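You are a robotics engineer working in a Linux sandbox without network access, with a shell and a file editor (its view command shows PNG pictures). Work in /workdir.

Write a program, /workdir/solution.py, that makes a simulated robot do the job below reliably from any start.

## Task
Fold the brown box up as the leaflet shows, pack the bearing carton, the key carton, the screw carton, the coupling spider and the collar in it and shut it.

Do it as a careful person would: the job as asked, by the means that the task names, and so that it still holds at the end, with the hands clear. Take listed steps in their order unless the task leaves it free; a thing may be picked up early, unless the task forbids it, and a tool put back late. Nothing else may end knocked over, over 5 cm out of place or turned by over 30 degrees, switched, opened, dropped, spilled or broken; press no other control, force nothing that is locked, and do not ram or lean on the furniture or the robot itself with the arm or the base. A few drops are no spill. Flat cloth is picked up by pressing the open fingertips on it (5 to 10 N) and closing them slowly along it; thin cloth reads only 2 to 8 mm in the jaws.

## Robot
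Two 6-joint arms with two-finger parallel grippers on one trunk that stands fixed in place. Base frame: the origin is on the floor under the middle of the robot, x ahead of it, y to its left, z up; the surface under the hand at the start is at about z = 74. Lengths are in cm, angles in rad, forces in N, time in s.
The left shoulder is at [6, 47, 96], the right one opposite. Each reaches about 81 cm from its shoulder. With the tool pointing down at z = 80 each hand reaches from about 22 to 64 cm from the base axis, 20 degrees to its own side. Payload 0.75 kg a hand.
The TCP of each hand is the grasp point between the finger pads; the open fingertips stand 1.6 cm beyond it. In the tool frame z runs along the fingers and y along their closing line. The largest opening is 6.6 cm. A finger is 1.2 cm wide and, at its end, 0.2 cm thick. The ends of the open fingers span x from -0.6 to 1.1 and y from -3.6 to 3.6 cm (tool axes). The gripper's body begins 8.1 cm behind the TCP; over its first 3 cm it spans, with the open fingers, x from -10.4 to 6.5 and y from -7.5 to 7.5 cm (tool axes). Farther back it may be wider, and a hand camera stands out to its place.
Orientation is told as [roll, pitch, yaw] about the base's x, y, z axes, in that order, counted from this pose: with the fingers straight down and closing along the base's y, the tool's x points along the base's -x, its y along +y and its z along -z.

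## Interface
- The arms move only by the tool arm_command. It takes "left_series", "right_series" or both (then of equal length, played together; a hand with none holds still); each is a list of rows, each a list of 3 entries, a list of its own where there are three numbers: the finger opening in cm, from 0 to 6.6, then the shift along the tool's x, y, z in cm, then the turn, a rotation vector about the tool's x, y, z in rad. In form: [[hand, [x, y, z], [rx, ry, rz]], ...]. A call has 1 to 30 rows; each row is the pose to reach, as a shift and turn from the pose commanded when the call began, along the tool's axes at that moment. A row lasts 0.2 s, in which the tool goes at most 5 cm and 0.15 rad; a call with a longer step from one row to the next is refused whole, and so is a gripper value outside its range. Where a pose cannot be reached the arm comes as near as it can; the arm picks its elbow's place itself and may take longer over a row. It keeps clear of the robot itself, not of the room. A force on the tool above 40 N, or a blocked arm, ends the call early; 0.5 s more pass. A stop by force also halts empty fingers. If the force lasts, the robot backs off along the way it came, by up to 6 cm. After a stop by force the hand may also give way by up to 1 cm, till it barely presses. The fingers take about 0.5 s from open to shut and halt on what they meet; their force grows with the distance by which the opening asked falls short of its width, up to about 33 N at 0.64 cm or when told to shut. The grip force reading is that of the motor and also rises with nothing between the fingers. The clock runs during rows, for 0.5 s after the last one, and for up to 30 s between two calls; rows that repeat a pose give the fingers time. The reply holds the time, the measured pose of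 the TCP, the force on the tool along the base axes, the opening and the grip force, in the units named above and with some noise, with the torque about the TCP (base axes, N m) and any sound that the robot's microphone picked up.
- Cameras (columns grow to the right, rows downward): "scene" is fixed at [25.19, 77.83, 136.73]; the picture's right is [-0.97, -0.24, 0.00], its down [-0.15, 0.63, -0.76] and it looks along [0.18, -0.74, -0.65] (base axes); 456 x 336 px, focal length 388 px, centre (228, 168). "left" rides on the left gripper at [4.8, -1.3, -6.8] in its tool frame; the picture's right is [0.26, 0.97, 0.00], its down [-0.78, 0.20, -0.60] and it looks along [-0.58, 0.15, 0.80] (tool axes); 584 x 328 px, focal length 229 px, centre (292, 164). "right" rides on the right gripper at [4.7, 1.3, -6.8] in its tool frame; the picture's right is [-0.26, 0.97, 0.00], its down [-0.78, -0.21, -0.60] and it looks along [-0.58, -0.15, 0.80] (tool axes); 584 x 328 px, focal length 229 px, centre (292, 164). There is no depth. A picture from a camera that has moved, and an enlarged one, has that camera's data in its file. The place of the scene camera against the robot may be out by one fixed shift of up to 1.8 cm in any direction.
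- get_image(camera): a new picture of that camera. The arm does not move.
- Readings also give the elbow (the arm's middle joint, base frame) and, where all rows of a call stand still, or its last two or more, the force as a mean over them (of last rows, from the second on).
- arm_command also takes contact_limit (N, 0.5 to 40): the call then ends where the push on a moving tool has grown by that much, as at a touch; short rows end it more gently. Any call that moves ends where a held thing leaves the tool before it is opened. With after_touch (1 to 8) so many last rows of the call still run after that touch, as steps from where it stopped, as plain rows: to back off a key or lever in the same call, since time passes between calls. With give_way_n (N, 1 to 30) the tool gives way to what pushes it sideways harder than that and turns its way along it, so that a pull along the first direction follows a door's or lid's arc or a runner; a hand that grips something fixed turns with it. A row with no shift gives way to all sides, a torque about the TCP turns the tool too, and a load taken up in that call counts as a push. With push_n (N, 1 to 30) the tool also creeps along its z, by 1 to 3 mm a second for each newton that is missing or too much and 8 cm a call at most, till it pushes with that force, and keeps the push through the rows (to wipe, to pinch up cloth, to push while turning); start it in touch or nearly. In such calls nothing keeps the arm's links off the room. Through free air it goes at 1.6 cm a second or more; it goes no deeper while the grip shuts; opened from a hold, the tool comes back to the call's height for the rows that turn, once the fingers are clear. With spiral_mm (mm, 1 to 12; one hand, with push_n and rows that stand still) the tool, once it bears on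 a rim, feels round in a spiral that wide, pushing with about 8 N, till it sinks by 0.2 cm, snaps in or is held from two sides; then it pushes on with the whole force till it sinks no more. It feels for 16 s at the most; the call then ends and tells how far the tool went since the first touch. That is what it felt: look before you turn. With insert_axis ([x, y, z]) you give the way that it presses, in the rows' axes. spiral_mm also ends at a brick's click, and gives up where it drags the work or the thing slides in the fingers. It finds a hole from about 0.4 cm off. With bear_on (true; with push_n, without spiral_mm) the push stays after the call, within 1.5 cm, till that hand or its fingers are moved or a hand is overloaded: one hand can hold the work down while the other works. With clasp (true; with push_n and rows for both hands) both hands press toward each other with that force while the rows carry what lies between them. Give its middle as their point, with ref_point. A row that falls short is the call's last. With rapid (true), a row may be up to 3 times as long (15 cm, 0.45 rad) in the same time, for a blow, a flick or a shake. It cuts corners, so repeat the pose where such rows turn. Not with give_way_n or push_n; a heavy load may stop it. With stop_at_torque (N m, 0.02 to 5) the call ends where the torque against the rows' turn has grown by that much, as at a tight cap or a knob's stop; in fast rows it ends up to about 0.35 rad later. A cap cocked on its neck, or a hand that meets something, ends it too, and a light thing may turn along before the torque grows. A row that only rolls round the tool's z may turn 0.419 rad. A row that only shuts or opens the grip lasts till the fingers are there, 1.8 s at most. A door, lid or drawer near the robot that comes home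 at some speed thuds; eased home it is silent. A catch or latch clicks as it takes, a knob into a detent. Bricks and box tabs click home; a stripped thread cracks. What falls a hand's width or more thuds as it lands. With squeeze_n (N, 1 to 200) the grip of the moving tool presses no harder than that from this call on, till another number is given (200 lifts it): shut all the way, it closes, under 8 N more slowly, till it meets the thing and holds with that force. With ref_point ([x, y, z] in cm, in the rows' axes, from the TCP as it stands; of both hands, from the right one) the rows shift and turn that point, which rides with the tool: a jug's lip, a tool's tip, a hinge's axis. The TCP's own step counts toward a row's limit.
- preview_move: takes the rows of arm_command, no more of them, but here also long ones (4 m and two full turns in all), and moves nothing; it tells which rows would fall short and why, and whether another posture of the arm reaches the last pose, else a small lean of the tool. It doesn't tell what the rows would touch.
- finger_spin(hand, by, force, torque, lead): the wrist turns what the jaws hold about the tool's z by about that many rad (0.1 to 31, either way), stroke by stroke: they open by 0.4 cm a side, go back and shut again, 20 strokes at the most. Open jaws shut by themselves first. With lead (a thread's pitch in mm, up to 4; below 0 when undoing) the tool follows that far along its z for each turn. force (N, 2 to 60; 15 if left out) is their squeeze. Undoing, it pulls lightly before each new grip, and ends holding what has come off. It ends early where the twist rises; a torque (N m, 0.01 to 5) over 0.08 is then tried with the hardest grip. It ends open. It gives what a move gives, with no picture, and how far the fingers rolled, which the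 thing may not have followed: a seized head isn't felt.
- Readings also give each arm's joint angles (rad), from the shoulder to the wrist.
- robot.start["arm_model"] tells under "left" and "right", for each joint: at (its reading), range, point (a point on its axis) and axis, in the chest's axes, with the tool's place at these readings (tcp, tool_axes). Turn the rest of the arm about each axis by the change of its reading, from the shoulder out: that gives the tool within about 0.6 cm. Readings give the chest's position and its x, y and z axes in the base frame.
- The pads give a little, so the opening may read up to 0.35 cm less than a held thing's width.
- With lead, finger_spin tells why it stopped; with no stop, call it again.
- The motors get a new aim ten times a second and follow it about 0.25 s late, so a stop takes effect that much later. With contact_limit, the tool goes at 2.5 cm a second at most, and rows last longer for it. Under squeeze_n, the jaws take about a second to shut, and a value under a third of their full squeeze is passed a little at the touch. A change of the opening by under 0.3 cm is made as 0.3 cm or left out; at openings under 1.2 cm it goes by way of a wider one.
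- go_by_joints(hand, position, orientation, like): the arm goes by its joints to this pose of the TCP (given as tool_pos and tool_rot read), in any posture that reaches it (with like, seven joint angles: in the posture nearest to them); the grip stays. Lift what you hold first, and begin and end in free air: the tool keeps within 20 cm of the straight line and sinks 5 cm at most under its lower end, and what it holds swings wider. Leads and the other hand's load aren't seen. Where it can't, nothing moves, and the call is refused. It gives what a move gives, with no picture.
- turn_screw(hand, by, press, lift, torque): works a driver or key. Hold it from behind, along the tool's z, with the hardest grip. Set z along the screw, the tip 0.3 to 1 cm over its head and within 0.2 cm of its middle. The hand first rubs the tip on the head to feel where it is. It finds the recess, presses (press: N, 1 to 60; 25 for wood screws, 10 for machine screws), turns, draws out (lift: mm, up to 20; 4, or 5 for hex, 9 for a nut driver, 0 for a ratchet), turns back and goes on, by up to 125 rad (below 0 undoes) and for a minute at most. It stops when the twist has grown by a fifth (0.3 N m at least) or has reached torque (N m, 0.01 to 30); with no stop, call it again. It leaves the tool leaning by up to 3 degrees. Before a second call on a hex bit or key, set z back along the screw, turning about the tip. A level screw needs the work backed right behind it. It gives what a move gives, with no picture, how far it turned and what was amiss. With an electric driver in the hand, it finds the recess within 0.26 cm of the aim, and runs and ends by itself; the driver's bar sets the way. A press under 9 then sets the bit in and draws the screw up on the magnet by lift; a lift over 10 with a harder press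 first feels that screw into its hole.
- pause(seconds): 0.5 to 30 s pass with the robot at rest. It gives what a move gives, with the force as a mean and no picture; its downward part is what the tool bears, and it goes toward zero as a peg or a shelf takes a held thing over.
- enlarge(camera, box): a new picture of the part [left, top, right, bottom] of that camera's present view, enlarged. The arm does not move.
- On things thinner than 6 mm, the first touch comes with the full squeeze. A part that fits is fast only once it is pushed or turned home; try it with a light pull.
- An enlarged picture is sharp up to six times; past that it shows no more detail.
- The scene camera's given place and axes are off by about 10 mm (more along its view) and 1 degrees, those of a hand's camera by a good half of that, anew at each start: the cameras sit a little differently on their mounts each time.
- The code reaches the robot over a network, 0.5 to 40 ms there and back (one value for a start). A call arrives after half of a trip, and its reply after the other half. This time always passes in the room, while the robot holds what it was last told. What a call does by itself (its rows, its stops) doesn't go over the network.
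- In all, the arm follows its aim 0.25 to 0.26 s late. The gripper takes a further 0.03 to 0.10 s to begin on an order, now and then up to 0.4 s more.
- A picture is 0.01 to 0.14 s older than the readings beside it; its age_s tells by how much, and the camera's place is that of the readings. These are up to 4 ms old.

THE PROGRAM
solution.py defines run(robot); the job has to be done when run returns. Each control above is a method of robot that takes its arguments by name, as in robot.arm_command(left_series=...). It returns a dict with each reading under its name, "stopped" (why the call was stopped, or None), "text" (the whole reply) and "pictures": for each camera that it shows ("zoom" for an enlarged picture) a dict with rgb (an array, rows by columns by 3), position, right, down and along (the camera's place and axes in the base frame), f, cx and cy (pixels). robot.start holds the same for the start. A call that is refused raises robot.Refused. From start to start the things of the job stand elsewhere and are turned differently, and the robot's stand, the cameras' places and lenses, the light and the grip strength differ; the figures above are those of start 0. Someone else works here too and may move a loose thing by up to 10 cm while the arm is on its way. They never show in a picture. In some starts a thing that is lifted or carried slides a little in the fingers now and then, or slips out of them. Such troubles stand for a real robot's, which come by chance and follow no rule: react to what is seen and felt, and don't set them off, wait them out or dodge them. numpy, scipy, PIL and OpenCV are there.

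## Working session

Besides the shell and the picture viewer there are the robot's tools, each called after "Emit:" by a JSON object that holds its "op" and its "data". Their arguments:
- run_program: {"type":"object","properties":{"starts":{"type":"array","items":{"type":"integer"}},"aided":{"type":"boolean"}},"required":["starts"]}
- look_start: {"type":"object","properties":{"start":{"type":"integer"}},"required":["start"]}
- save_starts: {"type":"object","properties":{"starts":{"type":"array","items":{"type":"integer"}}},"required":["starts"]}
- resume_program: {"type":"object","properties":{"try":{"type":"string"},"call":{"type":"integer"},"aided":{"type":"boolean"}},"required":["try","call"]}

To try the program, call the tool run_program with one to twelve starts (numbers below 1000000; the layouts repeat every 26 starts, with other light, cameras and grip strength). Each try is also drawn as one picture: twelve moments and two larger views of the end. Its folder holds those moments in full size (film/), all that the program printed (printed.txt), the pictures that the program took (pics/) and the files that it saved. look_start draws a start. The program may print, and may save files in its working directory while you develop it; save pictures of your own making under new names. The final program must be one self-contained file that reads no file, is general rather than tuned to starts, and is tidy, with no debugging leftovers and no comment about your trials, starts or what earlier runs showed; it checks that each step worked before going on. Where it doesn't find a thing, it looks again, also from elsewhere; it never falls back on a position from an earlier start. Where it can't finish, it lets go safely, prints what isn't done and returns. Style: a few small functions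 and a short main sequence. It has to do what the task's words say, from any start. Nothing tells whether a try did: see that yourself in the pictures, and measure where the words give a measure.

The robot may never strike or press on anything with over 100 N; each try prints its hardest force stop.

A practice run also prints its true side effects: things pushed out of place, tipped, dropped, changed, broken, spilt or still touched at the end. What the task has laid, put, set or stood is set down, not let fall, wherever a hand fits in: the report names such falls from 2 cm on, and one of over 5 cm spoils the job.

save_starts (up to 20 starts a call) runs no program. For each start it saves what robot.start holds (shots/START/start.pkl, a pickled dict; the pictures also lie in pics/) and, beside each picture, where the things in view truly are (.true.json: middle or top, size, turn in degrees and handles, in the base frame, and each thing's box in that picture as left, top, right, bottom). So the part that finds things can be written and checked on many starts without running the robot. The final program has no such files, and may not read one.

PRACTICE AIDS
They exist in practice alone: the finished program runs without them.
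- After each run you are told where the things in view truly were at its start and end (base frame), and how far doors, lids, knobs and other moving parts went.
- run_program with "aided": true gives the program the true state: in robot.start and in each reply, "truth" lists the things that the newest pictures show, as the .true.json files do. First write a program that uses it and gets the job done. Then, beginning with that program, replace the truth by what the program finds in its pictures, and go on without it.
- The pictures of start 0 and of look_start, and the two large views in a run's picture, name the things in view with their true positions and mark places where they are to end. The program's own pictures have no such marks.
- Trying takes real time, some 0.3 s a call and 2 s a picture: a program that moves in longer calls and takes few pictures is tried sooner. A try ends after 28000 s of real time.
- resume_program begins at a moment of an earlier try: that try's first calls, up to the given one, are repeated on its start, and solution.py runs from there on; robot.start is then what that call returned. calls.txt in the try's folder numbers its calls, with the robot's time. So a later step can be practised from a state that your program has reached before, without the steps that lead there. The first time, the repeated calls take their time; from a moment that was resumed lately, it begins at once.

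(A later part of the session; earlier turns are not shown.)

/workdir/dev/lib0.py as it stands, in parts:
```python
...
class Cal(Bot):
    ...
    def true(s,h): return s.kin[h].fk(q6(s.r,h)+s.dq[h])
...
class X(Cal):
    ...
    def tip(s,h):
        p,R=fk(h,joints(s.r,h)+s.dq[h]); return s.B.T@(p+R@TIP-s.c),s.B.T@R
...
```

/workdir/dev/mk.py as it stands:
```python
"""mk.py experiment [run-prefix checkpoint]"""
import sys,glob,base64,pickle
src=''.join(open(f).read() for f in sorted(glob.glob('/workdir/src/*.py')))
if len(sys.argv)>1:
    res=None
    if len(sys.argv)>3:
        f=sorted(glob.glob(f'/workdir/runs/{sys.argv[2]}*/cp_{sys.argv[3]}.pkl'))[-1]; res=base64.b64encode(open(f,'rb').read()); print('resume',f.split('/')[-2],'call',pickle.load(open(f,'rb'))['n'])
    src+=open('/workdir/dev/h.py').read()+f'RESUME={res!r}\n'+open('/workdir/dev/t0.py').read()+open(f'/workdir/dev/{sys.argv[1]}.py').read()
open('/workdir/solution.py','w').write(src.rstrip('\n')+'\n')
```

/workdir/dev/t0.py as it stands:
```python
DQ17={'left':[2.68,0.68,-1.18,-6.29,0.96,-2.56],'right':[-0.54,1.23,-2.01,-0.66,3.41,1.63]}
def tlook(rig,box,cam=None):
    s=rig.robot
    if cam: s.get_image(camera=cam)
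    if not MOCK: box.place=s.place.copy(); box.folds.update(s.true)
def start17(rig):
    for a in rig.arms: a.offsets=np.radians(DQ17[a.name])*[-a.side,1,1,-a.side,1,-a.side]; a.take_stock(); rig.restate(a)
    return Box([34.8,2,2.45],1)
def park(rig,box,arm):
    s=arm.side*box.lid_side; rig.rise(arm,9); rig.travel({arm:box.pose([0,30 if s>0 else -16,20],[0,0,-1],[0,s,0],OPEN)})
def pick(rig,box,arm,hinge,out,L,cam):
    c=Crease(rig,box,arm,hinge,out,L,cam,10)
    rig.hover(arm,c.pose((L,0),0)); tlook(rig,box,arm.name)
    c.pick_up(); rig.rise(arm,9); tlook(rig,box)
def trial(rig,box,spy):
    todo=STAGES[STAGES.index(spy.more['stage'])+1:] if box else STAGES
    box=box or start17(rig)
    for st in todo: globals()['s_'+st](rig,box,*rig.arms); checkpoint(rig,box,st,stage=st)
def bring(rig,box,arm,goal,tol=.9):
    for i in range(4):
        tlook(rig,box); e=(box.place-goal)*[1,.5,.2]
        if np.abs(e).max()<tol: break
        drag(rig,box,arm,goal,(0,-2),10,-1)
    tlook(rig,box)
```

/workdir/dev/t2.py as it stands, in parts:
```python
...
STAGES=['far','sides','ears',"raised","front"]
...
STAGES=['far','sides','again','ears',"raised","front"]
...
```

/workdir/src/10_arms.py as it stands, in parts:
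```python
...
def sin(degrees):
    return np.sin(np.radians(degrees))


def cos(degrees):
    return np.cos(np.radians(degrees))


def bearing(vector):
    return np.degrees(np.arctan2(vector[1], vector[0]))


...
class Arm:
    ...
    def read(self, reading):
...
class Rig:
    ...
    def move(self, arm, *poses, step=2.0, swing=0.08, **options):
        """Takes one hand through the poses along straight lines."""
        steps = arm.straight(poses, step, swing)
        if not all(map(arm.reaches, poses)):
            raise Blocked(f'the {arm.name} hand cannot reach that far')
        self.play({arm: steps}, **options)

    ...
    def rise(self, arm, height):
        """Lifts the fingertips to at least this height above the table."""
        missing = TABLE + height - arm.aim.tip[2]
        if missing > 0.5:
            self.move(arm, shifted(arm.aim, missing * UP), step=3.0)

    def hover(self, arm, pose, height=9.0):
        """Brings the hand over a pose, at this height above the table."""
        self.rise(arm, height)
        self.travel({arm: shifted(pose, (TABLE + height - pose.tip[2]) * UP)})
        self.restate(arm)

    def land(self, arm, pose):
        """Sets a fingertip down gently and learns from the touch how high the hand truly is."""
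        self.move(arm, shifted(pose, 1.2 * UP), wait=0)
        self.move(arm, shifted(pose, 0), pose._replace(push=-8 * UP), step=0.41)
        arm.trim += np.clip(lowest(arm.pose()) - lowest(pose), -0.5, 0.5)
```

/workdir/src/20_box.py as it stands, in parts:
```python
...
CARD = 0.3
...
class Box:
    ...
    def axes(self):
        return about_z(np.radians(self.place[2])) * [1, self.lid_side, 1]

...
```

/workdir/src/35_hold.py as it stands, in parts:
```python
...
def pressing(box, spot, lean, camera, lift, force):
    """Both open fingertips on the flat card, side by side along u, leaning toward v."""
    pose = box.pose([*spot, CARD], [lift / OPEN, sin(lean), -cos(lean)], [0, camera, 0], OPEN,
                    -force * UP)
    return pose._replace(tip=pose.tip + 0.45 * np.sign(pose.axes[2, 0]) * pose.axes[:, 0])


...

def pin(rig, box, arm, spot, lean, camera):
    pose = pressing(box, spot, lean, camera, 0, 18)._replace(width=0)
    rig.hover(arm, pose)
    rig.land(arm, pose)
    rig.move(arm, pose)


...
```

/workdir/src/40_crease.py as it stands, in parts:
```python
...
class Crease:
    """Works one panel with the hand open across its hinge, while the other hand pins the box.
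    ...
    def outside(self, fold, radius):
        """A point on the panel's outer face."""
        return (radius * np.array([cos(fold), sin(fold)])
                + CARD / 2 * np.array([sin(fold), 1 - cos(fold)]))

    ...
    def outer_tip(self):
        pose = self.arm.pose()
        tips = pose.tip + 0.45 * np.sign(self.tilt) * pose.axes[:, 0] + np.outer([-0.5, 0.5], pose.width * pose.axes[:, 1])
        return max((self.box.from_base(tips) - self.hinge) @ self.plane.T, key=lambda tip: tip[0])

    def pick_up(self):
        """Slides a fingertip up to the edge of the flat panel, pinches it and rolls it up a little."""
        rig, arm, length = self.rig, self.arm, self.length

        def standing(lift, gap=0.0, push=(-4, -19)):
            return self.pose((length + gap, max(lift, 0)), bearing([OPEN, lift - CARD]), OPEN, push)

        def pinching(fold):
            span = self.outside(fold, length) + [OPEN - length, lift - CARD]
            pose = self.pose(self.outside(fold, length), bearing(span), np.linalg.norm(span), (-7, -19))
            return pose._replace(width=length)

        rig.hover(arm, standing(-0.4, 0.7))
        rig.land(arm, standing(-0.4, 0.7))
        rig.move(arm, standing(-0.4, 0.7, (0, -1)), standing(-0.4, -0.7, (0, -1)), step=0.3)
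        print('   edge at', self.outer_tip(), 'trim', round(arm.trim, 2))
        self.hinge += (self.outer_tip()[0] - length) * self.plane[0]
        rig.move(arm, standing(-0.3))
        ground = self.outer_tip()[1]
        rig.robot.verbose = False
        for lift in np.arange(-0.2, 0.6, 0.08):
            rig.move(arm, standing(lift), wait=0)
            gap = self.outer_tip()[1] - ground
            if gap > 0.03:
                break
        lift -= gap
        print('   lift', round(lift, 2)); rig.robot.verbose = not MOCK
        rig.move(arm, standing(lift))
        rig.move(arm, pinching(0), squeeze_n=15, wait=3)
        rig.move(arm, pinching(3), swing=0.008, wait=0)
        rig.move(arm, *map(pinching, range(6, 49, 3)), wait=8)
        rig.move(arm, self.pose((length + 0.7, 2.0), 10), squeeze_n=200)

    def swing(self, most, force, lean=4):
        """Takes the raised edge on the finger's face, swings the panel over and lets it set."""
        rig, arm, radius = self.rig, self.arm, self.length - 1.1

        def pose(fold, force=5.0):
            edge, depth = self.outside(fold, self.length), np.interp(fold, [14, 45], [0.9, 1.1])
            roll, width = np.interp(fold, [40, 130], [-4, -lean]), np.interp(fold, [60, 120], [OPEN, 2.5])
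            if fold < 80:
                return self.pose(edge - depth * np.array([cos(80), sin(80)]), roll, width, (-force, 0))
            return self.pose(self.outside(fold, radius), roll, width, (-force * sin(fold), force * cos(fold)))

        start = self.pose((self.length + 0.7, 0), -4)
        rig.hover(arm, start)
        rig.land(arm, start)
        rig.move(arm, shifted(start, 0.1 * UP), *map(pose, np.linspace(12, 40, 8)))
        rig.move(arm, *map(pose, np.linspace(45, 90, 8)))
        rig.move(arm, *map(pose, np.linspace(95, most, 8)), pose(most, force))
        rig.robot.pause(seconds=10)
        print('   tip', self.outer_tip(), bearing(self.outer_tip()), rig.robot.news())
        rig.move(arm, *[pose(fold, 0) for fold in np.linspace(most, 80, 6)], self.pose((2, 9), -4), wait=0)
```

```bash
cd /workdir
cp src/40_crease.py /tmp/40_pick.py && python - <<'E'
s=open('src/40_crease.py').read()
a=s.index("    def swing(")
s=s[:a]+'''    def catch(self, force=15):
        """Pushes a fingertip against the edge of the flat panel and lifts it by friction."""
        rig, arm, length = self.rig, self.arm, self.length

        def lifting(fold):
            along, lift = np.array([cos(fold), sin(fold)]), np.interp(fold, [0, 3, 14], [-3, 1, 4])
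            return self.pose(self.outside(fold, length), 2, push=lift * along[::-1] * [-1, 1] - force * along)

        start = self.pose((length + 0.7, 0), 2, push=(0, -1))
        rig.hover(arm, start)
        rig.land(arm, start)
        rig.move(arm, start, self.pose((length - 0.5, 0), 2, push=(0, -1)), step=0.3)
        print('   edge at', self.outer_tip(), 'trim', round(arm.trim, 2))
        for fold in (0, 3, 6, 10, 15, 20, 25, 30, 35, 40, 45):
            rig.move(arm, lifting(fold), step=0.3)
            print('      ', fold, self.outer_tip(), np.hypot(*self.outer_tip()).round(2), bearing(self.outer_tip()).round())
        rig.move(arm, self.pose(self.outside(45, length), 2), self.pose((length + 0.7, 2.0), 2))

'''+s[a:]
open('src/40_crease.py','w').write(s)
s=open('src/35_hold.py').read()
s=s.replace('''def pin(rig, box, arm, spot, lean, camera):
    pose = pressing(box, spot, lean, camera, 0, 18)._replace(width=0)''','''def pin(rig, box, arm, spot, lean, camera):
    pose = pressing(box, spot, lean, camera, 0, 22)._replace(width=0)''')
open('src/35_hold.py','w').write(s)
E
cat >> dev/t2.py <<'E'
STAGES+=['placed','wings']
def s_placed(rig,box,back,front):
    bring(rig,box,front,[38.5,-10,0]); park(rig,box,front)
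    tlook(rig,box,'left')
    pin(rig,box,front,(0,18.5),36,1); tlook(rig,box)
def s_wings(rig,box,back,front):
    for hinge,out,L,cam,tilt,lean in(((7.7,23),(1,0),4.1,(0,-1),-22,4),((-7.7,24),(-1,0),4.1,(0,-1),-18,4),((0,29.75),(0,1),3.97,(1,0),5,20)):
        c=Crease(rig,box,back,hinge,out,L,cam,tilt)
        rig.move(front,front.aim._replace(push=box.axes@[5*out[0],5*out[1],-22]))
        c.catch(); rig.rise(back,9); tlook(rig,box,'left'); print({k:rig.robot.true[k] for k in('far wing','near wing','flap')})
E
python dev/mk.py t2 054 seat; python dev/mock.py 17 | grep "^call\|FAIL\|Error"
```

```text
resume 054_start17 call 317
```

Emit:
{"op": "resume_program", "data": {"try": "054_start17", "call": 317, "aided": true}}

```text
start 17: the program ran to its end; ended at 831 s after 87 calls; force stops 0; side effects: spares box lid is still touched; picture: runs/055_start17/film.png
truly, at the start (base frame, cm): brown box middle [34.8, 2.0, 74.1], turned 2.0 degrees; bearing carton middle [59.6, 17.3, 74.9], turned -93.0 degrees; brown box inside top [34.8, 2.2, 74.3], turned 2.0 degrees; key carton middle [54.4, 9.2, 74.9], turned -106.0 degrees; screw carton middle [57.0, -0.6, 75.0], turned 59.0 degrees; coupling spider middle [59.1, -12.1, 74.8], turned 162.0 degrees; collar middle [57.5, -25.2, 74.8], turned -1.0 degrees; brown box inner wall middle [35.5, -14.5, 74.1], turned to 0.0 degrees (shut 90.0, open 0.0); brown box wall top middle [35.4, -11.8, 74.1], turned to -0.0 degrees (shut 90.0, open 0.0); brown box front wall middle [35.2, -9.0, 74.1], turned to -0.0 degrees (shut 90.0, open 0.0); brown box left front ear middle [24.7, -9.7, 74.1], turned to -0.0 degrees (shut 90.0, open 0.0); brown box lid middle [33.8, 23.6, 74.1], turned to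 0.0 degrees (shut 90.0, open 0.0); brown box back wall middle [34.3, 13.1, 74.1], turned to -0.0 degrees (shut 90.0, open 0.0); brown box right front ear middle [45.8, -8.7, 74.1], turned to -0.0 degrees (shut 90.0, open 0.0); brown box right lid wing middle [43.4, 24.4, 74.1], turned to 0.0 degrees (shut 90.0, open 0.0); brown box right back ear middle [44.8, 13.5, 74.1], turned to 0.0 degrees (shut 90.0, open 0.0)
truly, at the end (base frame, cm): brown box middle [37.9, -9.4, 74.2], turned 0.0 degrees; bearing carton middle [59.6, 17.3, 74.9], turned -93.0 degrees; brown box inside top [37.9, -9.2, 74.3], turned 0.0 degrees; key carton middle [54.4, 9.2, 74.9], turned -106.0 degrees; screw carton middle [57.0, -0.6, 75.0], turned 59.0 degrees; coupling spider middle [59.1, -12.1, 74.8], turned 162.0 degrees; collar middle [57.5, -25.2, 74.8], turned -1.0 degrees; brown box lid middle [37.7, 12.2, 74.1], turned to 0.1 degrees (shut 90.0, open 0.0); brown box back wall middle [37.8, 1.7, 74.1], turned to -0.1 degrees (shut 90.0, open 0.0); brown box left lid wing middle [28.2, 12.5, 74.2], turned to 0.4 degrees (shut 90.0, open 0.0); brown box left back ear middle [32.4, -1.0, 76.6], turned to 88.1 degrees (shut 90.0, open 0.0); brown box right lid wing middle [47.3, 12.6, 74.2], turned to 0.3 degrees (shut 90.0, open 0.0); brown box lid flap middle [37.7, 22.3, 74.2], turned to 0.2 degrees (shut 90.0, open 0.0); brown box left side middle [29.8, -9.4, 76.6], turned to 89.5 degrees (shut 90.0, open 0.0); yellow hex key middle [30.5, 41.5, 80.0], turned -90.0 degrees; small drill bush middle [39.8, 41.0, 75.7], turned -90.0 degrees
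truly, parts that move: brown box inner wall turns from 90 (shut) to 0 (open) degrees: 0 at the start, 0 to 102.8 on the way, 88.9 at the end; brown box wall top turns from 90 (shut) to 0 (open) degrees: -0 at the start, -0 to 90.3 on the way, 90.3 at the end; brown box front wall turns from 90 (shut) to 0 (open) degrees: -0 at the start, -0 to 89.6 on the way, 89.4 at the end; brown box left front ear turns from 90 (shut) to 0 (open) degrees: -0 at the start, -0 to -0 on the way, -0 at the end; brown box lid turns from 90 (shut) to 0 (open) degrees: 0 at the start, -0.4 to 0.1 on the way, 0.1 at the end; brown box back wall turns from 90 (shut) to 0 (open) degrees: -0 at the start, -0.1 to 0.4 on the way, -0.1 at the end; brown box right front ear turns from 90 (shut) to 0 (open) degrees: -0 at the start, -0 to -0 on the way, -0 at the end; brown box right lid wing turns from 90 (shut) to 0 (open) degrees: 0 at the start, 0 to 0.5 on the way, 0.3 at the end
```

```bash
cd /workdir && ./o
```

```text
325 drag r e[-0.3 -0.0 -0.1] F[0 2 9] w6.58 g0 @37.5 -8.6 0.5
334 drag r e[-0.5 0.4 -0.2] F[1 5 14] w6.61 g0 @37.9 -9.3 0.7
343 pin r e[0.1 0.0 -0.1] F[-5 -7 27] w0.00 g18 
CHECKPOINT placed 343
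344 s_wings r e[0.1 0.0 -0.1] F[-8 -8 30] w0.00 g18 
349 catch l e[0.5 0.3 0.1] F[7 -2 -1] w6.58 g0 
   edge at [4.12 0.09] trim 0.6
350 catch l e[-0.4 0.2 -0.0] F[4 5 14] w6.44 g0 
       0 [ 3.57 -0.09] 3.57 -1.0
351 catch l e[-0.9 -0.0 -0.2] F[3 3 6] w6.52 g0 
       3 [ 3.13 -0.11] 3.13 -2.0
352 catch l e[-2.2 -1.0 -0.5] F[4 -2 -0] w6.58 g0 
       6 [ 1.93 -0.17] 1.93 -5.0
353 catch l e[-2.3 -0.9 -0.8] F[6 -3 -0] w6.58 g0 
       10 [ 1.71 -0.2 ] 1.73 -7.0
354 catch l e[-2.6 -0.6 -1.1] F[2 -1 -1] w6.61 g0 
       15 [ 1.37 -0.22] 1.38 -9.0
355 catch l e[-2.8 -0.5 -1.4] F[7 -4 -2] w6.61 g0 
       20 [ 1.07 -0.22] 1.1 -12.0
356 catch l e[-3.0 -0.5 -1.8] F[6 -4 -3] w6.61 g0 
       25 [ 0.83 -0.22] 0.86 -15.0
357 catch l e[-3.2 -0.3 -2.0] F[7 -3 -3] w6.61 g0 
       30 [ 0.46 -0.21] 0.51 -24.0
358 catch l e[-3.4 -0.1 -2.3] F[3 -1 -3] w6.61 g0 
       35 [ 0.03 -0.21] 0.21 -82.0
359 catch l e[-3.4 -0.0 -2.4] F[6 -3 -2] w6.61 g0 
       40 [-0.16 -0.02] 0.17 -174.0
360 catch l e[-3.3 0.1 -2.5] F[5 -3 -4] w6.61 g0 
       45 [-0.32  0.17] 0.36 152.0
361 catch l e[-0.2 0.2 -0.1] F[-6 3 2] w6.61 g0 
{'far wing': 0.2, 'near wing': 0.3, 'flap': 0.2}
364 s_wings r e[0.1 0.1 -0.1] F[3 -3 31] w0.00 g18 
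369 catch l e[-0.3 -0.2 0.1] F[-6 2 4] w6.58 g0 
   edge at [3.84 0.06] trim 0.59
370 catch l e[2.2 0.1 0.4] F[2 -3 -2] w6.61 g0 
       0 [1.89 0.3 ] 1.91 9.0
371 catch l e[2.5 -0.1 1.0] F[2 -2 -2] w6.61 g0 
       3 [1.66 1.01] 1.95 31.0
372 catch l e[2.5 -0.1 0.9] F[0 -2 -4] w6.61 g0 
       6 [1.61 1.14] 1.97 35.0
373 catch l e[2.5 -0.1 0.9] F[0 -1 -4] w6.61 g0 
       10 [1.61 1.47] 2.18 42.0
374 catch l e[2.4 0.1 0.8] F[-1 -0 -5] w6.61 g0 
       15 [1.64 1.73] 2.38 47.0
375 catch l e[2.5 0.1 0.8] F[-1 1 -4] w6.61 g0 
       20 [1.41 2.02] 2.46 55.0
376 catch l e[2.5 0.1 0.7] F[-1 1 -4] w6.61 g0 
       25 [1.26 2.3 ] 2.62 61.0
377 catch l e[2.5 0.2 0.7] F[-0 -0 -3] w6.61 g0 
       30 [1.09 2.58] 2.8 67.0
378 catch l e[2.3 0.3 0.5] F[-1 -0 -4] w6.61 g0 
       35 [1.13 2.68] 2.91 67.0
379 catch l e[2.1 0.5 0.2] F[-1 0 -3] w6.61 g0 
       40 [1.15 2.74] 2.97 67.0
380 catch l e[2.0 0.6 0.1] F[-1 1 -4] w6.61 g0 
       45 [1.06 2.95] 3.13 70.0
381 catch l e[0.3 -0.1 0.3] F[3 -4 -2] w6.61 g0 
{'far wing': 0.2, 'near wing': 0.3, 'flap': 0.2}
384 s_wings r e[0.1 0.1 -0.1] F[1 -5 29] w0.00 g19 
390 catch l e[0.2 0.3 0.0] F[-4 4 3] w6.58 g0 
   edge at [3.76 0.06] trim 0.6
391 catch l e[-0.3 -2.0 0.3] F[2 -2 -3] w6.61 g0 
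       0 [1.94 0.18] 1.95 5.0
392 catch l e[-0.2 -2.1 0.6] F[2 -0 -2] w6.61 g0 
       3 [1.85 0.7 ] 1.97 21.0
393 catch l e[-0.0 -2.3 0.7] F[3 -2 -4] w6.61 g0 
       6 [1.69 0.98] 1.96 30.0
394 catch l e[-0.1 -2.3 0.8] F[1 -1 -3] w6.61 g0 
       10 [1.61 1.29] 2.06 39.0
395 catch l e[-0.3 -2.2 0.7] F[-1 1 -4] w6.61 g0 
       15 [1.66 1.57] 2.29 43.0
396 catch l e[-0.3 -2.3 0.6] F[-0 0 -4] w6.61 g0 
       20 [1.46 1.8 ] 2.32 51.0
397 catch l e[-0.3 -2.4 0.5] F[-0 0 -3] w6.61 g0 
       25 [1.22 2.04] 2.38 59.0
398 catch l e[-0.5 -2.3 0.3] F[-1 1 -4] w6.61 g0 
       30 [1.2  2.13] 2.44 61.0
399 catch l e[-0.5 -2.2 0.2] F[1 -0 -3] w6.61 g0 
       35 [1.13 2.36] 2.62 64.0
400 catch l e[-0.6 -2.1 0.2] F[-1 2 -3] w6.61 g0 
       40 [1.02 2.61] 2.8 69.0
401 catch l e[-0.6 -2.0 0.1] F[-1 2 -3] w6.61 g0 
       45 [0.97 2.79] 2.95 71.0
402 catch l e[0.1 -0.0 0.1] F[4 -3 -3] w6.61 g0 
{'far wing': 0.3, 'near wing': 0.4, 'flap': 0.2}
CHECKPOINT wings 404
```

```bash
cd /workdir && python - <<'E'
s=open('src/40_crease.py').read()
s=s.replace("self.outside(fold, length), 2, push=lift","self.outside(fold, length), -4 + fold / 8, push=lift").replace("(length + 0.7, 0), 2, push","(length + 0.7, 0), -4, push").replace("(length - 0.5, 0), 2, push","(length - 0.5, 0), -4, push")
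open('src/40_crease.py','w').write(s)
E
python dev/mk.py t2 055 placed
```

```text
resume 055_start17 call 343
```

Emit:
{"op": "resume_program", "data": {"try": "055_start17", "call": 343, "aided": true}}

```text
start 17: the program ran to its end; ended at 832 s after 61 calls; force stops 0; side effects: spares box lid is still touched; picture: runs/056_start17/film.png
truly, at the start (base frame, cm): brown box middle [34.8, 2.0, 74.1], turned 2.0 degrees; bearing carton middle [59.6, 17.3, 74.9], turned -93.0 degrees; brown box inside top [34.8, 2.2, 74.3], turned 2.0 degrees; key carton middle [54.4, 9.2, 74.9], turned -106.0 degrees; screw carton middle [57.0, -0.6, 75.0], turned 59.0 degrees; coupling spider middle [59.1, -12.1, 74.8], turned 162.0 degrees; collar middle [57.5, -25.2, 74.8], turned -1.0 degrees; brown box inner wall middle [35.5, -14.5, 74.1], turned to 0.0 degrees (shut 90.0, open 0.0); brown box wall top middle [35.4, -11.8, 74.1], turned to -0.0 degrees (shut 90.0, open 0.0); brown box front wall middle [35.2, -9.0, 74.1], turned to -0.0 degrees (shut 90.0, open 0.0); brown box left front ear middle [24.7, -9.7, 74.1], turned to -0.0 degrees (shut 90.0, open 0.0); brown box lid middle [33.8, 23.6, 74.1], turned to 0.0 degrees (shut 90.0, open 0.0); brown box back wall middle [34.3, 13.1, 74.1], turned to -0.0 degrees (shut 90.0, open 0.0); brown box right front ear middle [45.8, -8.7, 74.1], turned to -0.0 degrees (shut 90.0, open 0.0); brown box right lid wing middle [43.4, 24.4, 74.1], turned to 0.0 degrees (shut 90.0, open 0.0); brown box right back ear middle [44.8, 13.5, 74.1], turned to 0.0 degrees (shut 90.0, open 0.0)
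truly, at the end (base frame, cm): brown box middle [38.8, -8.9, 74.2], turned 5.0 degrees; bearing carton middle [59.6, 17.3, 74.9], turned -93.0 degrees; key carton middle [54.4, 9.2, 74.9], turned -106.0 degrees; screw carton middle [57.0, -0.6, 75.0], turned 59.0 degrees; coupling spider middle [59.1, -12.1, 74.8], turned 162.0 degrees; collar middle [57.5, -25.2, 74.8], turned -1.0 degrees; brown box lid middle [36.9, 12.6, 74.1], turned to 0.1 degrees (shut 90.0, open 0.0); brown box back wall middle [37.8, 2.1, 74.1], turned to -0.1 degrees (shut 90.0, open 0.0); brown box left lid wing middle [27.4, 12.1, 74.5], turned to 9.7 degrees (shut 90.0, open 0.0); brown box lid flap middle [36.1, 22.7, 74.2], turned to 0.9 degrees (shut 90.0, open 0.0); brown box left back ear middle [32.6, -1.0, 76.6], turned to 88.1 degrees (shut 90.0, open 0.0); brown box right lid wing middle [46.4, 13.7, 74.2], turned to 0.3 degrees (shut 90.0, open 0.0); yellow hex key middle [30.5, 41.5, 80.0], turned -90.0 degrees; small drill bush middle [39.8, 41.0, 75.7], turned -90.0 degrees; key block middle [30.5, 41.5, 76.1], turned -90.0 degrees; small drill bush middle [44.9, 41.0, 75.7], turned -90.0 degrees
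truly, parts that move: brown box inner wall turns from 90 (shut) to 0 (open) degrees: 0 at the start, 0 to 88.9 on the way, 88.9 at the end; brown box wall top turns from 90 (shut) to 0 (open) degrees: -0 at the start, -0 to 90.3 on the way, 90.3 at the end; brown box front wall turns from 90 (shut) to 0 (open) degrees: -0 at the start, -0 to 89.4 on the way, 89.4 at the end; brown box left front ear turns from 90 (shut) to 0 (open) degrees: -0 at the start, -0 to -0 on the way, -0 at the end; brown box lid turns from 90 (shut) to 0 (open) degrees: 0 at the start, 0 to 0.1 on the way, 0.1 at the end; brown box back wall turns from 90 (shut) to 0 (open) degrees: -0 at the start, -0.1 to 0.1 on the way, -0.1 at the end; brown box right front ear turns from 90 (shut) to 0 (open) degrees: -0 at the start, -0 to -0 on the way, -0 at the end; brown box right lid wing turns from 90 (shut) to 0 (open) degrees: 0 at the start, 0 to 11.9 on the way, 0.3 at the end
```

```bash
cd /workdir && ./o
```

```text
344 s_wings r e[0.1 0.0 -0.1] F[-8 -8 30] w0.00 g19 
349 catch l e[0.5 0.2 0.0] F[8 -2 -1] w6.61 g0 
   edge at [4.12 0.03] trim 0.03
350 catch l e[-0.3 0.3 0.1] F[3 5 14] w6.61 g0 
       0 [3.83 0.02] 3.83 0.0
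351 catch l e[-0.5 0.2 -0.1] F[9 1 4] w6.61 g0 
       3 [3.61 0.06] 3.61 1.0
352 catch l e[-0.6 0.2 -0.3] F[14 -2 -0] w6.61 g0 
       6 [3.52 0.05] 3.53 1.0
353 catch l e[-0.6 0.2 -0.6] F[16 -4 -3] w6.61 g0 
       10 [3.5  0.09] 3.5 1.0
354 catch l e[-0.6 0.4 -0.7] F[17 -4 -4] w6.61 g0 fwg=3
       15 [3.35 0.24] 3.36 4.0
355 catch l e[-0.7 0.6 -1.0] F[14 -2 -5] w6.61 g1 @38.2 -9.3 1.8
       20 [3.21 0.33] 3.23 6.0
356 catch l e[-0.7 0.8 -1.1] F[18 -3 -4] w6.61 g0 fwg=6
       25 [3.08 0.48] 3.12 9.0
357 catch l e[-0.7 0.9 -1.5] F[17 -2 -4] w6.61 g0 @38.4 -9.1 3.2
       30 [2.93 0.49] 2.97 10.0
358 catch l e[-0.7 1.1 -1.6] F[18 -3 -5] w6.61 g0 fwg=9
       35 [2.72 0.64] 2.8 13.0
359 catch l e[-0.7 1.3 -1.8] F[18 -2 -6] w6.61 g0 @38.7 -9.0 4.6
       40 [2.56 0.73] 2.66 16.0
360 catch l e[-0.6 1.5 -1.9] F[17 -2 -6] w6.61 g0 fwg=12
       45 [2.39 0.87] 2.54 20.0
361 catch l e[-0.1 0.1 -0.0] F[-5 2 2] w6.61 g0 fwg=0
{'far wing': 0.2, 'near wing': 0.3, 'flap': 0.1}
364 s_wings r e[-0.5 0.5 -0.1] F[5 3 28] w0.00 g19 
369 catch l e[-0.8 -0.2 -0.0] F[-8 4 8] w6.61 g0 
   edge at [4.44 0.  ] trim 0.21
370 catch l e[-0.3 -0.2 0.0] F[-11 2 6] w6.61 g0 
       0 [4.42 0.01] 4.42 0.0
371 catch l e[-0.3 -0.2 -0.1] F[-11 -1 -6] w6.61 g0 
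       3 [4.38 0.1 ] 4.38 1.0
372 catch l e[-0.2 -0.2 -0.0] F[-13 1 -7] w6.61 g1 nwg=5
       6 [4.35 0.36] 4.36 5.0
373 catch l e[-0.2 -0.2 -0.1] F[-13 0 -8] w6.61 g0 nwg=9
       10 [4.31 0.6 ] 4.35 8.0
374 catch l e[-0.2 -0.2 -0.1] F[-14 1 -8] w6.61 g1 nwg=14
       15 [4.24 0.96] 4.35 13.0
375 catch l e[-0.3 -0.2 -0.2] F[-14 1 -7] w6.61 g0 nwg=17
       20 [4.17 1.22] 4.34 16.0
376 catch l e[-0.3 -0.2 -0.3] F[-14 -0 -6] w6.61 g0 nwg=21
       25 [4.08 1.47] 4.33 20.0
377 catch l e[-0.3 -0.2 -0.3] F[-13 1 -7] w6.61 g0 nwg=25
       30 [3.96 1.7 ] 4.31 23.0
378 catch l e[-0.3 -0.1 -0.3] F[-12 -1 -4] w6.61 g0 nwg=30
       35 [3.79 2.07] 4.32 29.0
379 catch l e[2.1 0.5 0.3] F[-2 -0 -3] w6.61 g0 nwg=10
       40 [1.07 2.83] 3.02 69.0
380 catch l e[1.9 0.5 0.2] F[-1 0 -2] w6.61 g0 
       45 [1.06 3.05] 3.23 71.0
381 catch l e[0.2 -0.1 0.2] F[1 0 2] w6.61 g0 
{'far wing': 0.2, 'near wing': 9.7, 'flap': 0.1}
384 s_wings r e[-0.5 0.5 -0.1] F[-2 -5 27] w0.00 g19 
390 catch l e[0.1 0.7 0.0] F[-6 8 6] w6.61 g0 
   edge at [4.13 0.04] trim 0.13
391 catch l e[0.2 -0.1 0.1] F[2 9 -1] w6.61 g0 
       0 [3.82 0.06] 3.82 1.0
392 catch l e[0.2 -0.1 0.1] F[1 12 -6] w6.61 g0 flap=3
       3 [3.85 0.24] 3.85 4.0
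393 catch l e[0.3 -0.1 0.1] F[-4 14 -5] w6.61 g1 flap=6
       6 [3.83 0.5 ] 3.86 7.0
394 catch l e[0.0 -2.5 1.1] F[-2 1 -4] w6.61 g0 flap=1
       10 [1.43 1.59] 2.14 48.0
395 catch l e[0.1 -2.4 1.0] F[-1 1 -2] w6.61 g0 
       15 [1.43 1.9 ] 2.38 53.0
396 catch l e[0.1 -2.4 1.0] F[-2 2 -2] w6.61 g0 
       20 [1.37 2.2 ] 2.59 58.0
397 catch l e[0.1 -2.4 0.9] F[-2 3 -2] w6.61 g0 
       25 [1.26 2.44] 2.75 63.0
398 catch l e[0.0 -2.3 0.8] F[-1 2 -1] w6.61 g0 
       30 [1.25 2.68] 2.96 65.0
399 catch l e[-0.1 -2.2 0.8] F[-3 3 -1] w6.61 g0 
       35 [1.17 2.9 ] 3.12 68.0
400 catch l e[-0.1 -2.1 0.8] F[-4 4 1] w6.61 g0 
       40 [1.1  3.19] 3.37 71.0
401 catch l e[-0.3 -1.9 0.4] F[-5 4 1] w6.61 g0 
       45 [1.04 3.07] 3.25 71.0
402 catch l e[0.1 -0.1 0.1] F[4 -4 -4] w6.61 g0 
{'far wing': 0.3, 'near wing': 9.7, 'flap': 0.9}
CHECKPOINT wings 404
```

```bash
cd /workdir && cp /tmp/40_pick.py src/40_crease.py && python - <<'E'
s=open('src/40_crease.py').read()
a=s.index("    def pick_up("); b=s.index("    def swing(")
s=s[:a]+'''    def pick_up(self):
        """Lifts the flat panel a little by one fingertip pressed against its edge.

        The other fingertip bears on the card behind the hinge and slides toward it meanwhile,
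        so that its friction keeps up the pinch.
        """
        rig, arm, length = self.rig, self.arm, self.length
        width = length + 1.7

        def standing(lift, gap=0.0, push=(-4, -20)):
            return self.pose((length + gap, max(lift, 0)), bearing([width, lift - CARD]), width, push)

        def pinching(fold, inset):
            span = self.outside(fold, length) + [inset, lift - CARD]
            pose = self.pose(self.outside(fold, length), bearing(span), np.linalg.norm(span), (-6, -20))
            return pose._replace(width=pose.width - 0.4)

        rig.hover(arm, standing(-0.4, 0.7))
        rig.land(arm, standing(-0.4, 0.7))
        rig.move(arm, standing(-0.4, 0.7, (0, -1)), standing(-0.4, -0.7, (0, -1)), step=0.3)
        print('   edge at', self.outer_tip(), 'trim', round(arm.trim, 2))
        self.hinge += (self.outer_tip()[0] - length) * self.plane[0]
        rig.move(arm, standing(-0.3))
        ground = self.outer_tip()[1]
        rig.robot.verbose = False
        for lift in np.arange(-0.2, 0.6, 0.08):
            rig.move(arm, standing(lift), wait=0)
            gap = self.outer_tip()[1] - ground
            if gap > 0.03:
                break
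        lift -= gap
        print('   lift', round(lift, 2)); rig.robot.verbose = not MOCK
        rig.move(arm, standing(lift))
        for fold, inset in ((0, 1.4), (3, 1.1), (7, 1.1), (11, .8), (15, .8), (20, .5), (25, .5), (30, .2), (35, .2), (40, .2)):
            rig.move(arm, pinching(fold, inset), swing=0.03)
            print('      ', fold, self.outer_tip(), np.hypot(*self.outer_tip()).round(2), bearing(self.outer_tip()).round())
        rig.move(arm, self.pose((length + 0.7, 2.0), 10))

'''+s[b:]
open('src/40_crease.py','w').write(s)
E
cat >> dev/t2.py <<'E'
def s_wings(rig,box,back,front):
    park(rig,box,front)
    pick(rig,box,back,(7.7,23),(1,0),4.1,(0,1))
    pick(rig,box,back,(0,29.75),(0,1),3.97,(1,0))
    pick(rig,box,back,(-7.7,22),(-1,0),4.1,(0,1))
    park(rig,box,back)
E
python dev/mk.py t2 055 placed;python dev/mock.py 17 | grep "^call\|FAIL\|Error"
```

```text
resume 055_start17 call 343
```

Emit:
{"op": "resume_program", "data": {"try": "055_start17", "call": 343, "aided": true}}

```text
start 17: the program ran to its end; ended at 862 s after 88 calls; force stops 0; side effects: none; picture: runs/057_start17/film.png
truly, at the start (base frame, cm): brown box middle [34.8, 2.0, 74.1], turned 2.0 degrees; bearing carton middle [59.6, 17.3, 74.9], turned -93.0 degrees; brown box inside top [34.8, 2.2, 74.3], turned 2.0 degrees; key carton middle [54.4, 9.2, 74.9], turned -106.0 degrees; screw carton middle [57.0, -0.6, 75.0], turned 59.0 degrees; coupling spider middle [59.1, -12.1, 74.8], turned 162.0 degrees; collar middle [57.5, -25.2, 74.8], turned -1.0 degrees; brown box inner wall middle [35.5, -14.5, 74.1], turned to 0.0 degrees (shut 90.0, open 0.0); brown box wall top middle [35.4, -11.8, 74.1], turned to -0.0 degrees (shut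 90.0, open 0.0); brown box front wall middle [35.2, -9.0, 74.1], turned to -0.0 degrees (shut 90.0, open 0.0); brown box left front ear middle [24.7, -9.7, 74.1], turned to -0.0 degrees (shut 90.0, open 0.0); brown box lid middle [33.8, 23.6, 74.1], turned to 0.0 degrees (shut 90.0, open 0.0); brown box back wall middle [34.3, 13.1, 74.1], turned to -0.0 degrees (shut 90.0, open 0.0); brown box right front ear middle [45.8, -8.7, 74.1], turned to -0.0 degrees (shut 90.0, open 0.0); brown box right lid wing middle [43.4, 24.4, 74.1], turned to 0.0 degrees (shut 90.0, open 0.0); brown box right back ear middle [44.8, 13.5, 74.1], turned to 0.0 degrees (shut 90.0, open 0.0)
truly, at the end (base frame, cm): brown box middle [37.4, -12.4, 74.2], turned 0.0 degrees; bearing carton middle [59.6, 17.3, 74.9], turned -93.0 degrees; brown box inside top [37.4, -12.2, 74.3], turned 0.0 degrees; key carton middle [54.4, 9.2, 74.9], turned -106.0 degrees; screw carton middle [57.0, -0.6, 75.0], turned 59.0 degrees; coupling spider middle [59.1, -12.1, 74.8], turned 162.0 degrees; collar middle [57.5, -25.2, 74.8], turned -1.0 degrees; brown box wall top middle [37.5, -20.7, 79.0], turned to 90.2 degrees (shut 90.0, open 0.0); brown box front wall middle [37.5, -21.0, 76.6], turned to 89.4 degrees (shut 90.0, open 0.0); brown box inner wall middle [37.5, -20.3, 76.6], turned to 88.9 degrees (shut 90.0, open 0.0); brown box lid flap middle [37.2, 19.4, 74.2], turned to 1.2 degrees (shut 90.0, open 0.0); brown box lid middle [37.3, 9.3, 74.1], turned to 0.1 degrees (shut 90.0, open 0.0); brown box right side middle [45.6, -12.3, 76.6], turned to 89.6 degrees (shut 90.0, open 0.0); brown box right lid wing middle [46.8, 9.6, 74.2], turned to 2.2 degrees (shut 90.0, open 0.0); brown box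 left side middle [29.2, -12.4, 76.6], turned to 89.5 degrees (shut 90.0, open 0.0); brown box left lid wing middle [27.7, 9.5, 74.2], turned to 0.4 degrees (shut 90.0, open 0.0)
truly, parts that move: brown box inner wall turns from 90 (shut) to 0 (open) degrees: 0 at the start, 0 to 88.9 on the way, 88.9 at the end; brown box wall top turns from 90 (shut) to 0 (open) degrees: -0 at the start, -0 to 90.3 on the way, 90.2 at the end; brown box front wall turns from 90 (shut) to 0 (open) degrees: -0 at the start, -0 to 89.4 on the way, 89.4 at the end; brown box left front ear turns from 90 (shut) to 0 (open) degrees: -0 at the start, -0 to -0 on the way, -0 at the end; brown box lid turns from 90 (shut) to 0 (open) degrees: 0 at the start, 0 to 0.1 on the way, 0.1 at the end; brown box back wall turns from 90 (shut) to 0 (open) degrees: -0 at the start, -0.2 to -0 on the way, -0.1 at the end; brown box right front ear turns from 90 (shut) to 0 (open) degrees: -0 at the start, -0 to 89.6 on the way, 89.6 at the end; brown box right lid wing turns from 90 (shut) to 0 (open) degrees: 0 at the start, 0 to 15.4 on the way, 2.2 at the end
```

```bash
cd /workdir && ./o
```

```text
354 pick_up l e[0.6 0.3 -0.0] F[9 -4 0] w5.82 g1 @37.4 -10.5 1.3
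   edge at [4.04 0.01] trim 0.11
355 pick_up l e[0.0 0.3 -0.0] F[-6 8 28] w5.74 g0 
   lift 0.08
361 pick_up l e[-0.0 0.3 -0.0] F[0 3 23] w5.71 g0 
362 pick_up l e[-0.3 0.2 0.0] F[-3 7 32] w5.35 g6 
       0 [ 3.68 -0.02] 3.68 -0.0
363 pick_up l e[-0.5 0.2 -0.0] F[5 -1 28] w5.32 g12 fwg=2
       3 [3.68 0.12] 3.68 2.0
364 pick_up l e[-0.5 0.2 0.0] F[5 -1 27] w5.29 g11 fwg=7
       7 [3.66 0.43] 3.69 7.0
365 pick_up l e[-0.5 0.2 -0.0] F[4 0 28] w4.96 g12 fwg=11
       11 [3.63 0.71] 3.7 11.0
366 pick_up l e[-0.5 0.2 -0.0] F[5 -0 26] w4.93 g11 fwg=15
       15 [3.57 0.98] 3.7 15.0
367 pick_up l e[-0.6 0.2 -0.1] F[3 1 28] w4.06 g0 fwg=2
       20 [3.11 1.21] 3.33 21.0
368 pick_up l e[-0.5 0.2 -0.1] F[3 0 28] w4.00 g0 
       25 [3.01 1.55] 3.39 27.0
369 pick_up l e[-0.6 0.1 0.0] F[-1 2 29] w3.95 g0 
       30 [2.91 2.01] 3.54 35.0
370 pick_up l e[-0.5 0.1 0.1] F[-2 4 32] w3.92 g0 
       35 [2.86 2.38] 3.72 40.0
371 pick_up l e[-0.3 0.0 0.2] F[-2 3 29] w3.89 g0 
       40 [2.78 2.73] 3.9 44.0
372 pick_up l e[-0.2 0.2 -0.1] F[-6 6 1] w6.61 g0 @36.9 -10.5 2.0
381 pick_up l e[0.2 0.4 0.0] F[-5 5 4] w5.74 g1 @36.9 -10.8 2.0
   edge at [3.66 0.02] trim 0.18
382 pick_up l e[0.2 -0.1 0.0] F[-2 3 24] w5.68 g0 
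   lift 0.19
390 pick_up l e[0.2 -0.3 -0.1] F[4 -0 17] w5.68 g0 @36.9 -11.1 2.0
391 pick_up l e[0.2 -0.5 0.1] F[2 2 24] w5.60 g15 
       0 [3.6  0.03] 3.6 0.0
392 pick_up l e[0.2 -0.5 0.1] F[-4 8 23] w5.32 g15 flap=3
       3 [3.63 0.25] 3.64 4.0
393 pick_up l e[0.2 -0.4 0.1] F[-4 8 23] w5.29 g15 flap=7
       7 [3.63 0.52] 3.67 8.0
394 pick_up l e[0.3 -0.4 0.1] F[-4 7 25] w4.93 g15 flap=11
       11 [3.58 0.82] 3.68 13.0
395 pick_up l e[0.3 -0.4 0.1] F[-5 9 25] w4.87 g14 flap=15
       15 [3.52 1.14] 3.7 18.0
396 pick_up l e[0.3 -0.6 0.1] F[-2 7 25] w3.95 g0 flap=1 @37.0 -11.4 2.6
       20 [2.92 1.36] 3.22 25.0
397 pick_up l e[0.3 -0.6 0.1] F[-4 7 25] w3.92 g0 
       25 [2.84 1.67] 3.3 30.0
398 pick_up l e[0.3 -0.8 0.2] F[-3 8 26] w3.89 g0 
       30 [2.64 2.1 ] 3.38 39.0
399 pick_up l e[0.3 -0.8 0.3] F[-2 6 27] w3.86 g0 
       35 [2.46 2.44] 3.46 45.0
400 pick_up l e[0.3 -0.8 0.3] F[-2 6 27] w3.81 g0 
       40 [2.27 2.68] 3.51 50.0
401 pick_up l e[0.1 -0.1 -0.1] F[4 -4 -3] w6.55 g0 @36.9 -12.2 2.4
410 pick_up l e[-0.5 -0.1 0.0] F[-5 5 4] w5.77 g1 @37.1 -12.3 1.3
   edge at [3.86 0.03] trim 0.21
411 pick_up l e[0.3 0.0 -0.0] F[-2 2 24] w5.74 g0 
   lift 0.13
418 pick_up l e[0.3 0.1 -0.1] F[-1 0 24] w5.71 g0 
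419 pick_up l e[0.4 0.2 0.0] F[-2 1 26] w5.52 g10 
       0 [ 3.67 -0.02] 3.67 -0.0
420 pick_up l e[0.4 0.1 -0.0] F[-4 4 27] w5.15 g10 nwg=3
       3 [3.66 0.17] 3.67 3.0
421 pick_up l e[0.4 0.1 -0.0] F[-7 5 25] w5.15 g9 nwg=6
       7 [3.67 0.42] 3.69 6.0
422 pick_up l e[0.5 0.1 0.0] F[-7 5 26] w5.10 g12 nwg=10
       11 [3.63 0.75] 3.7 12.0
423 pick_up l e[0.8 0.1 0.0] F[-5 4 24] w4.54 g0 nwg=0
       15 [3.07 1.  ] 3.23 18.0
424 pick_up l e[1.1 0.1 -0.0] F[-5 3 23] w4.12 g0 
       20 [2.58 1.27] 2.88 26.0
425 pick_up l e[1.1 0.1 -0.0] F[-5 4 24] w4.06 g0 
       25 [2.48 1.57] 2.94 32.0
426 pick_up l e[1.4 0.2 -0.0] F[-4 3 25] w3.70 g0 
       30 [2.01 1.85] 2.73 43.0
427 pick_up l e[1.4 0.2 -0.0] F[-3 3 24] w3.67 g0 
       35 [1.84 2.12] 2.81 49.0
428 pick_up l e[1.4 0.2 -0.0] F[-4 3 26] w3.64 g0 
       40 [1.64 2.39] 2.9 56.0
429 pick_up l e[0.1 -0.1 -0.0] F[4 -5 -4] w6.55 g0 @37.4 -12.4 0.0
CHECKPOINT wings 431
```

```bash
cd /workdir && python - <<'E'
s=open('src/40_crease.py').read()
s=s.replace("width = length + 1.7","width = length + 0.9")
s=s.replace("((0, 1.4), (3, 1.1), (7, 1.1), (11, .8), (15, .8), (20, .5), (25, .5), (30, .2), (35, .2), (40, .2))","((0, .6), (0.5, .3), (1, 0), (2, -.3), (3, -.6), (7, -.6), (11, -.6), (15, -.6), (20, -.6), (30, -.6), (40, -.6))")
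s=s.replace("""[inset, lift - CARD]
            pose = self.pose(self.outside(fold, length), bearing(span), np.linalg.norm(span), (-6, -20))
            return pose._replace(width=pose.width - 0.4)""","""[max(inset, 0), lift - CARD]
            pose = self.pose(self.outside(fold, length), bearing(span), np.linalg.norm(span), (-6, -20))
            return pose._replace(width=pose.width - 0.4 + min(inset, 0))""")
s=s.replace("bearing(self.outer_tip()).round())","bearing(self.outer_tip()).round(), 'inner z', round(2*(arm.pose().tip[2]+.45*np.sign(self.tilt)*arm.pose().axes[2,0]-74)-self.outer_tip()[1],2))")
open('src/40_crease.py','w').write(s)
E
python dev/mk.py t2 055 placed;python dev/mock.py 17 | grep "^call\|FAIL\|Error"
```

```text
resume 055_start17 call 343
call 407 ['land', 'pick_up'] platform 0.9 hands 99.0 q5 0.42 body z 8.8 q2 0.44
call 408 ['land', 'pick_up'] platform 0.8 hands 99.0 q5 0.39 body z 7.6 q2 0.47
call 409 ['pick_up', 'pick'] platform 0.8 hands 99.0 q5 0.39 body z 7.6 q2 0.48
```

Emit:
{"op": "resume_program", "data": {"try": "055_start17", "call": 343, "aided": true}}

```text
start 17: the program ran to its end; ended at 836 s after 67 calls; force stops 0; side effects: none; picture: runs/058_start17/film.png
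truly, at the start (base frame, cm): brown box middle [34.8, 2.0, 74.1], turned 2.0 degrees; bearing carton middle [59.6, 17.3, 74.9], turned -93.0 degrees; brown box inside top [34.8, 2.2, 74.3], turned 2.0 degrees; key carton middle [54.4, 9.2, 74.9], turned -106.0 degrees; screw carton middle [57.0, -0.6, 75.0], turned 59.0 degrees; coupling spider middle [59.1, -12.1, 74.8], turned 162.0 degrees; collar middle [57.5, -25.2, 74.8], turned -1.0 degrees; brown box inner wall middle [35.5, -14.5, 74.1], turned to 0.0 degrees (shut 90.0, open 0.0); brown box wall top middle [35.4, -11.8, 74.1], turned to -0.0 degrees (shut 90.0, open 0.0); brown box front wall middle [35.2, -9.0, 74.1], turned to -0.0 degrees (shut 90.0, open 0.0); brown box left front ear middle [24.7, -9.7, 74.1], turned to -0.0 degrees (shut 90.0, open 0.0); brown box lid middle [33.8, 23.6, 74.1], turned to 0.0 degrees (shut 90.0, open 0.0); brown box back wall middle [34.3, 13.1, 74.1], turned to -0.0 degrees (shut 90.0, open 0.0); brown box right front ear middle [45.8, -8.7, 74.1], turned to -0.0 degrees (shut 90.0, open 0.0); brown box right lid wing middle [43.4, 24.4, 74.1], turned to 0.0 degrees (shut 90.0, open 0.0); brown box right back ear middle [44.8, 13.5, 74.1], turned to 0.0 degrees (shut 90.0, open 0.0)
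truly, at the end (base frame, cm): brown box middle [36.8, -12.7, 74.2], turned 3.0 degrees; bearing carton middle [59.6, 17.3, 74.9], turned -93.0 degrees; brown box inside top [36.8, -12.6, 74.3], turned 3.0 degrees; key carton middle [54.4, 9.2, 74.9], turned -106.0 degrees; screw carton middle [57.0, -0.6, 75.0], turned 59.0 degrees; coupling spider middle [59.1, -12.1, 74.8], turned 162.0 degrees; collar middle [57.5, -25.2, 74.8], turned -1.0 degrees; brown box left lid wing middle [26.1, 8.7, 74.2], turned to 0.3 degrees (shut 90.0, open 0.0); brown box lid middle [35.7, 8.9, 74.1], turned to 0.0 degrees (shut 90.0, open 0.0); brown box left back ear middle [30.9, -4.6, 76.6], turned to 88.1 degrees (shut 90.0, open 0.0); brown box lid flap middle [35.2, 18.9, 74.6], turned to 14.7 degrees (shut 90.0, open 0.0); brown box back wall middle [36.2, -1.7, 74.2], turned to -0.0 degrees (shut 90.0, open 0.0); brown box wall top middle [37.2, -21.1, 79.0], turned to 90.2 degrees (shut 90.0, open 0.0); brown box right lid wing middle [45.1, 9.7, 74.6], turned to 14.5 degrees (shut 90.0, open 0.0); brown box front wall middle [37.3, -21.4, 76.6], turned to 89.4 degrees (shut 90.0, open 0.0); brown box inner wall middle [37.2, -20.7, 76.6], turned to 88.9 degrees (shut 90.0, open 0.0)
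truly, parts that move: brown box inner wall turns from 90 (shut) to 0 (open) degrees: 0 at the start, 0 to 88.9 on the way, 88.9 at the end; brown box wall top turns from 90 (shut) to 0 (open) degrees: -0 at the start, -0 to 90.3 on the way, 90.2 at the end; brown box front wall turns from 90 (shut) to 0 (open) degrees: -0 at the start, -0 to 89.4 on the way, 89.4 at the end; brown box left front ear turns from 90 (shut) to 0 (open) degrees: -0 at the start, -0 to -0 on the way, -0 at the end; brown box lid turns from 90 (shut) to 0 (open) degrees: 0 at the start, -0.1 to 0.1 on the way, 0 at the end; brown box back wall turns from 90 (shut) to 0 (open) degrees: -0 at the start, -0.1 to -0 on the way, -0 at the end; brown box right front ear turns from 90 (shut) to 0 (open) degrees: -0 at the start, -0 to 89.6 on the way, 89.6 at the end; brown box right lid wing turns from 90 (shut) to 0 (open) degrees: 0 at the start, 0 to 39 on the way, 14.5 at the end
```

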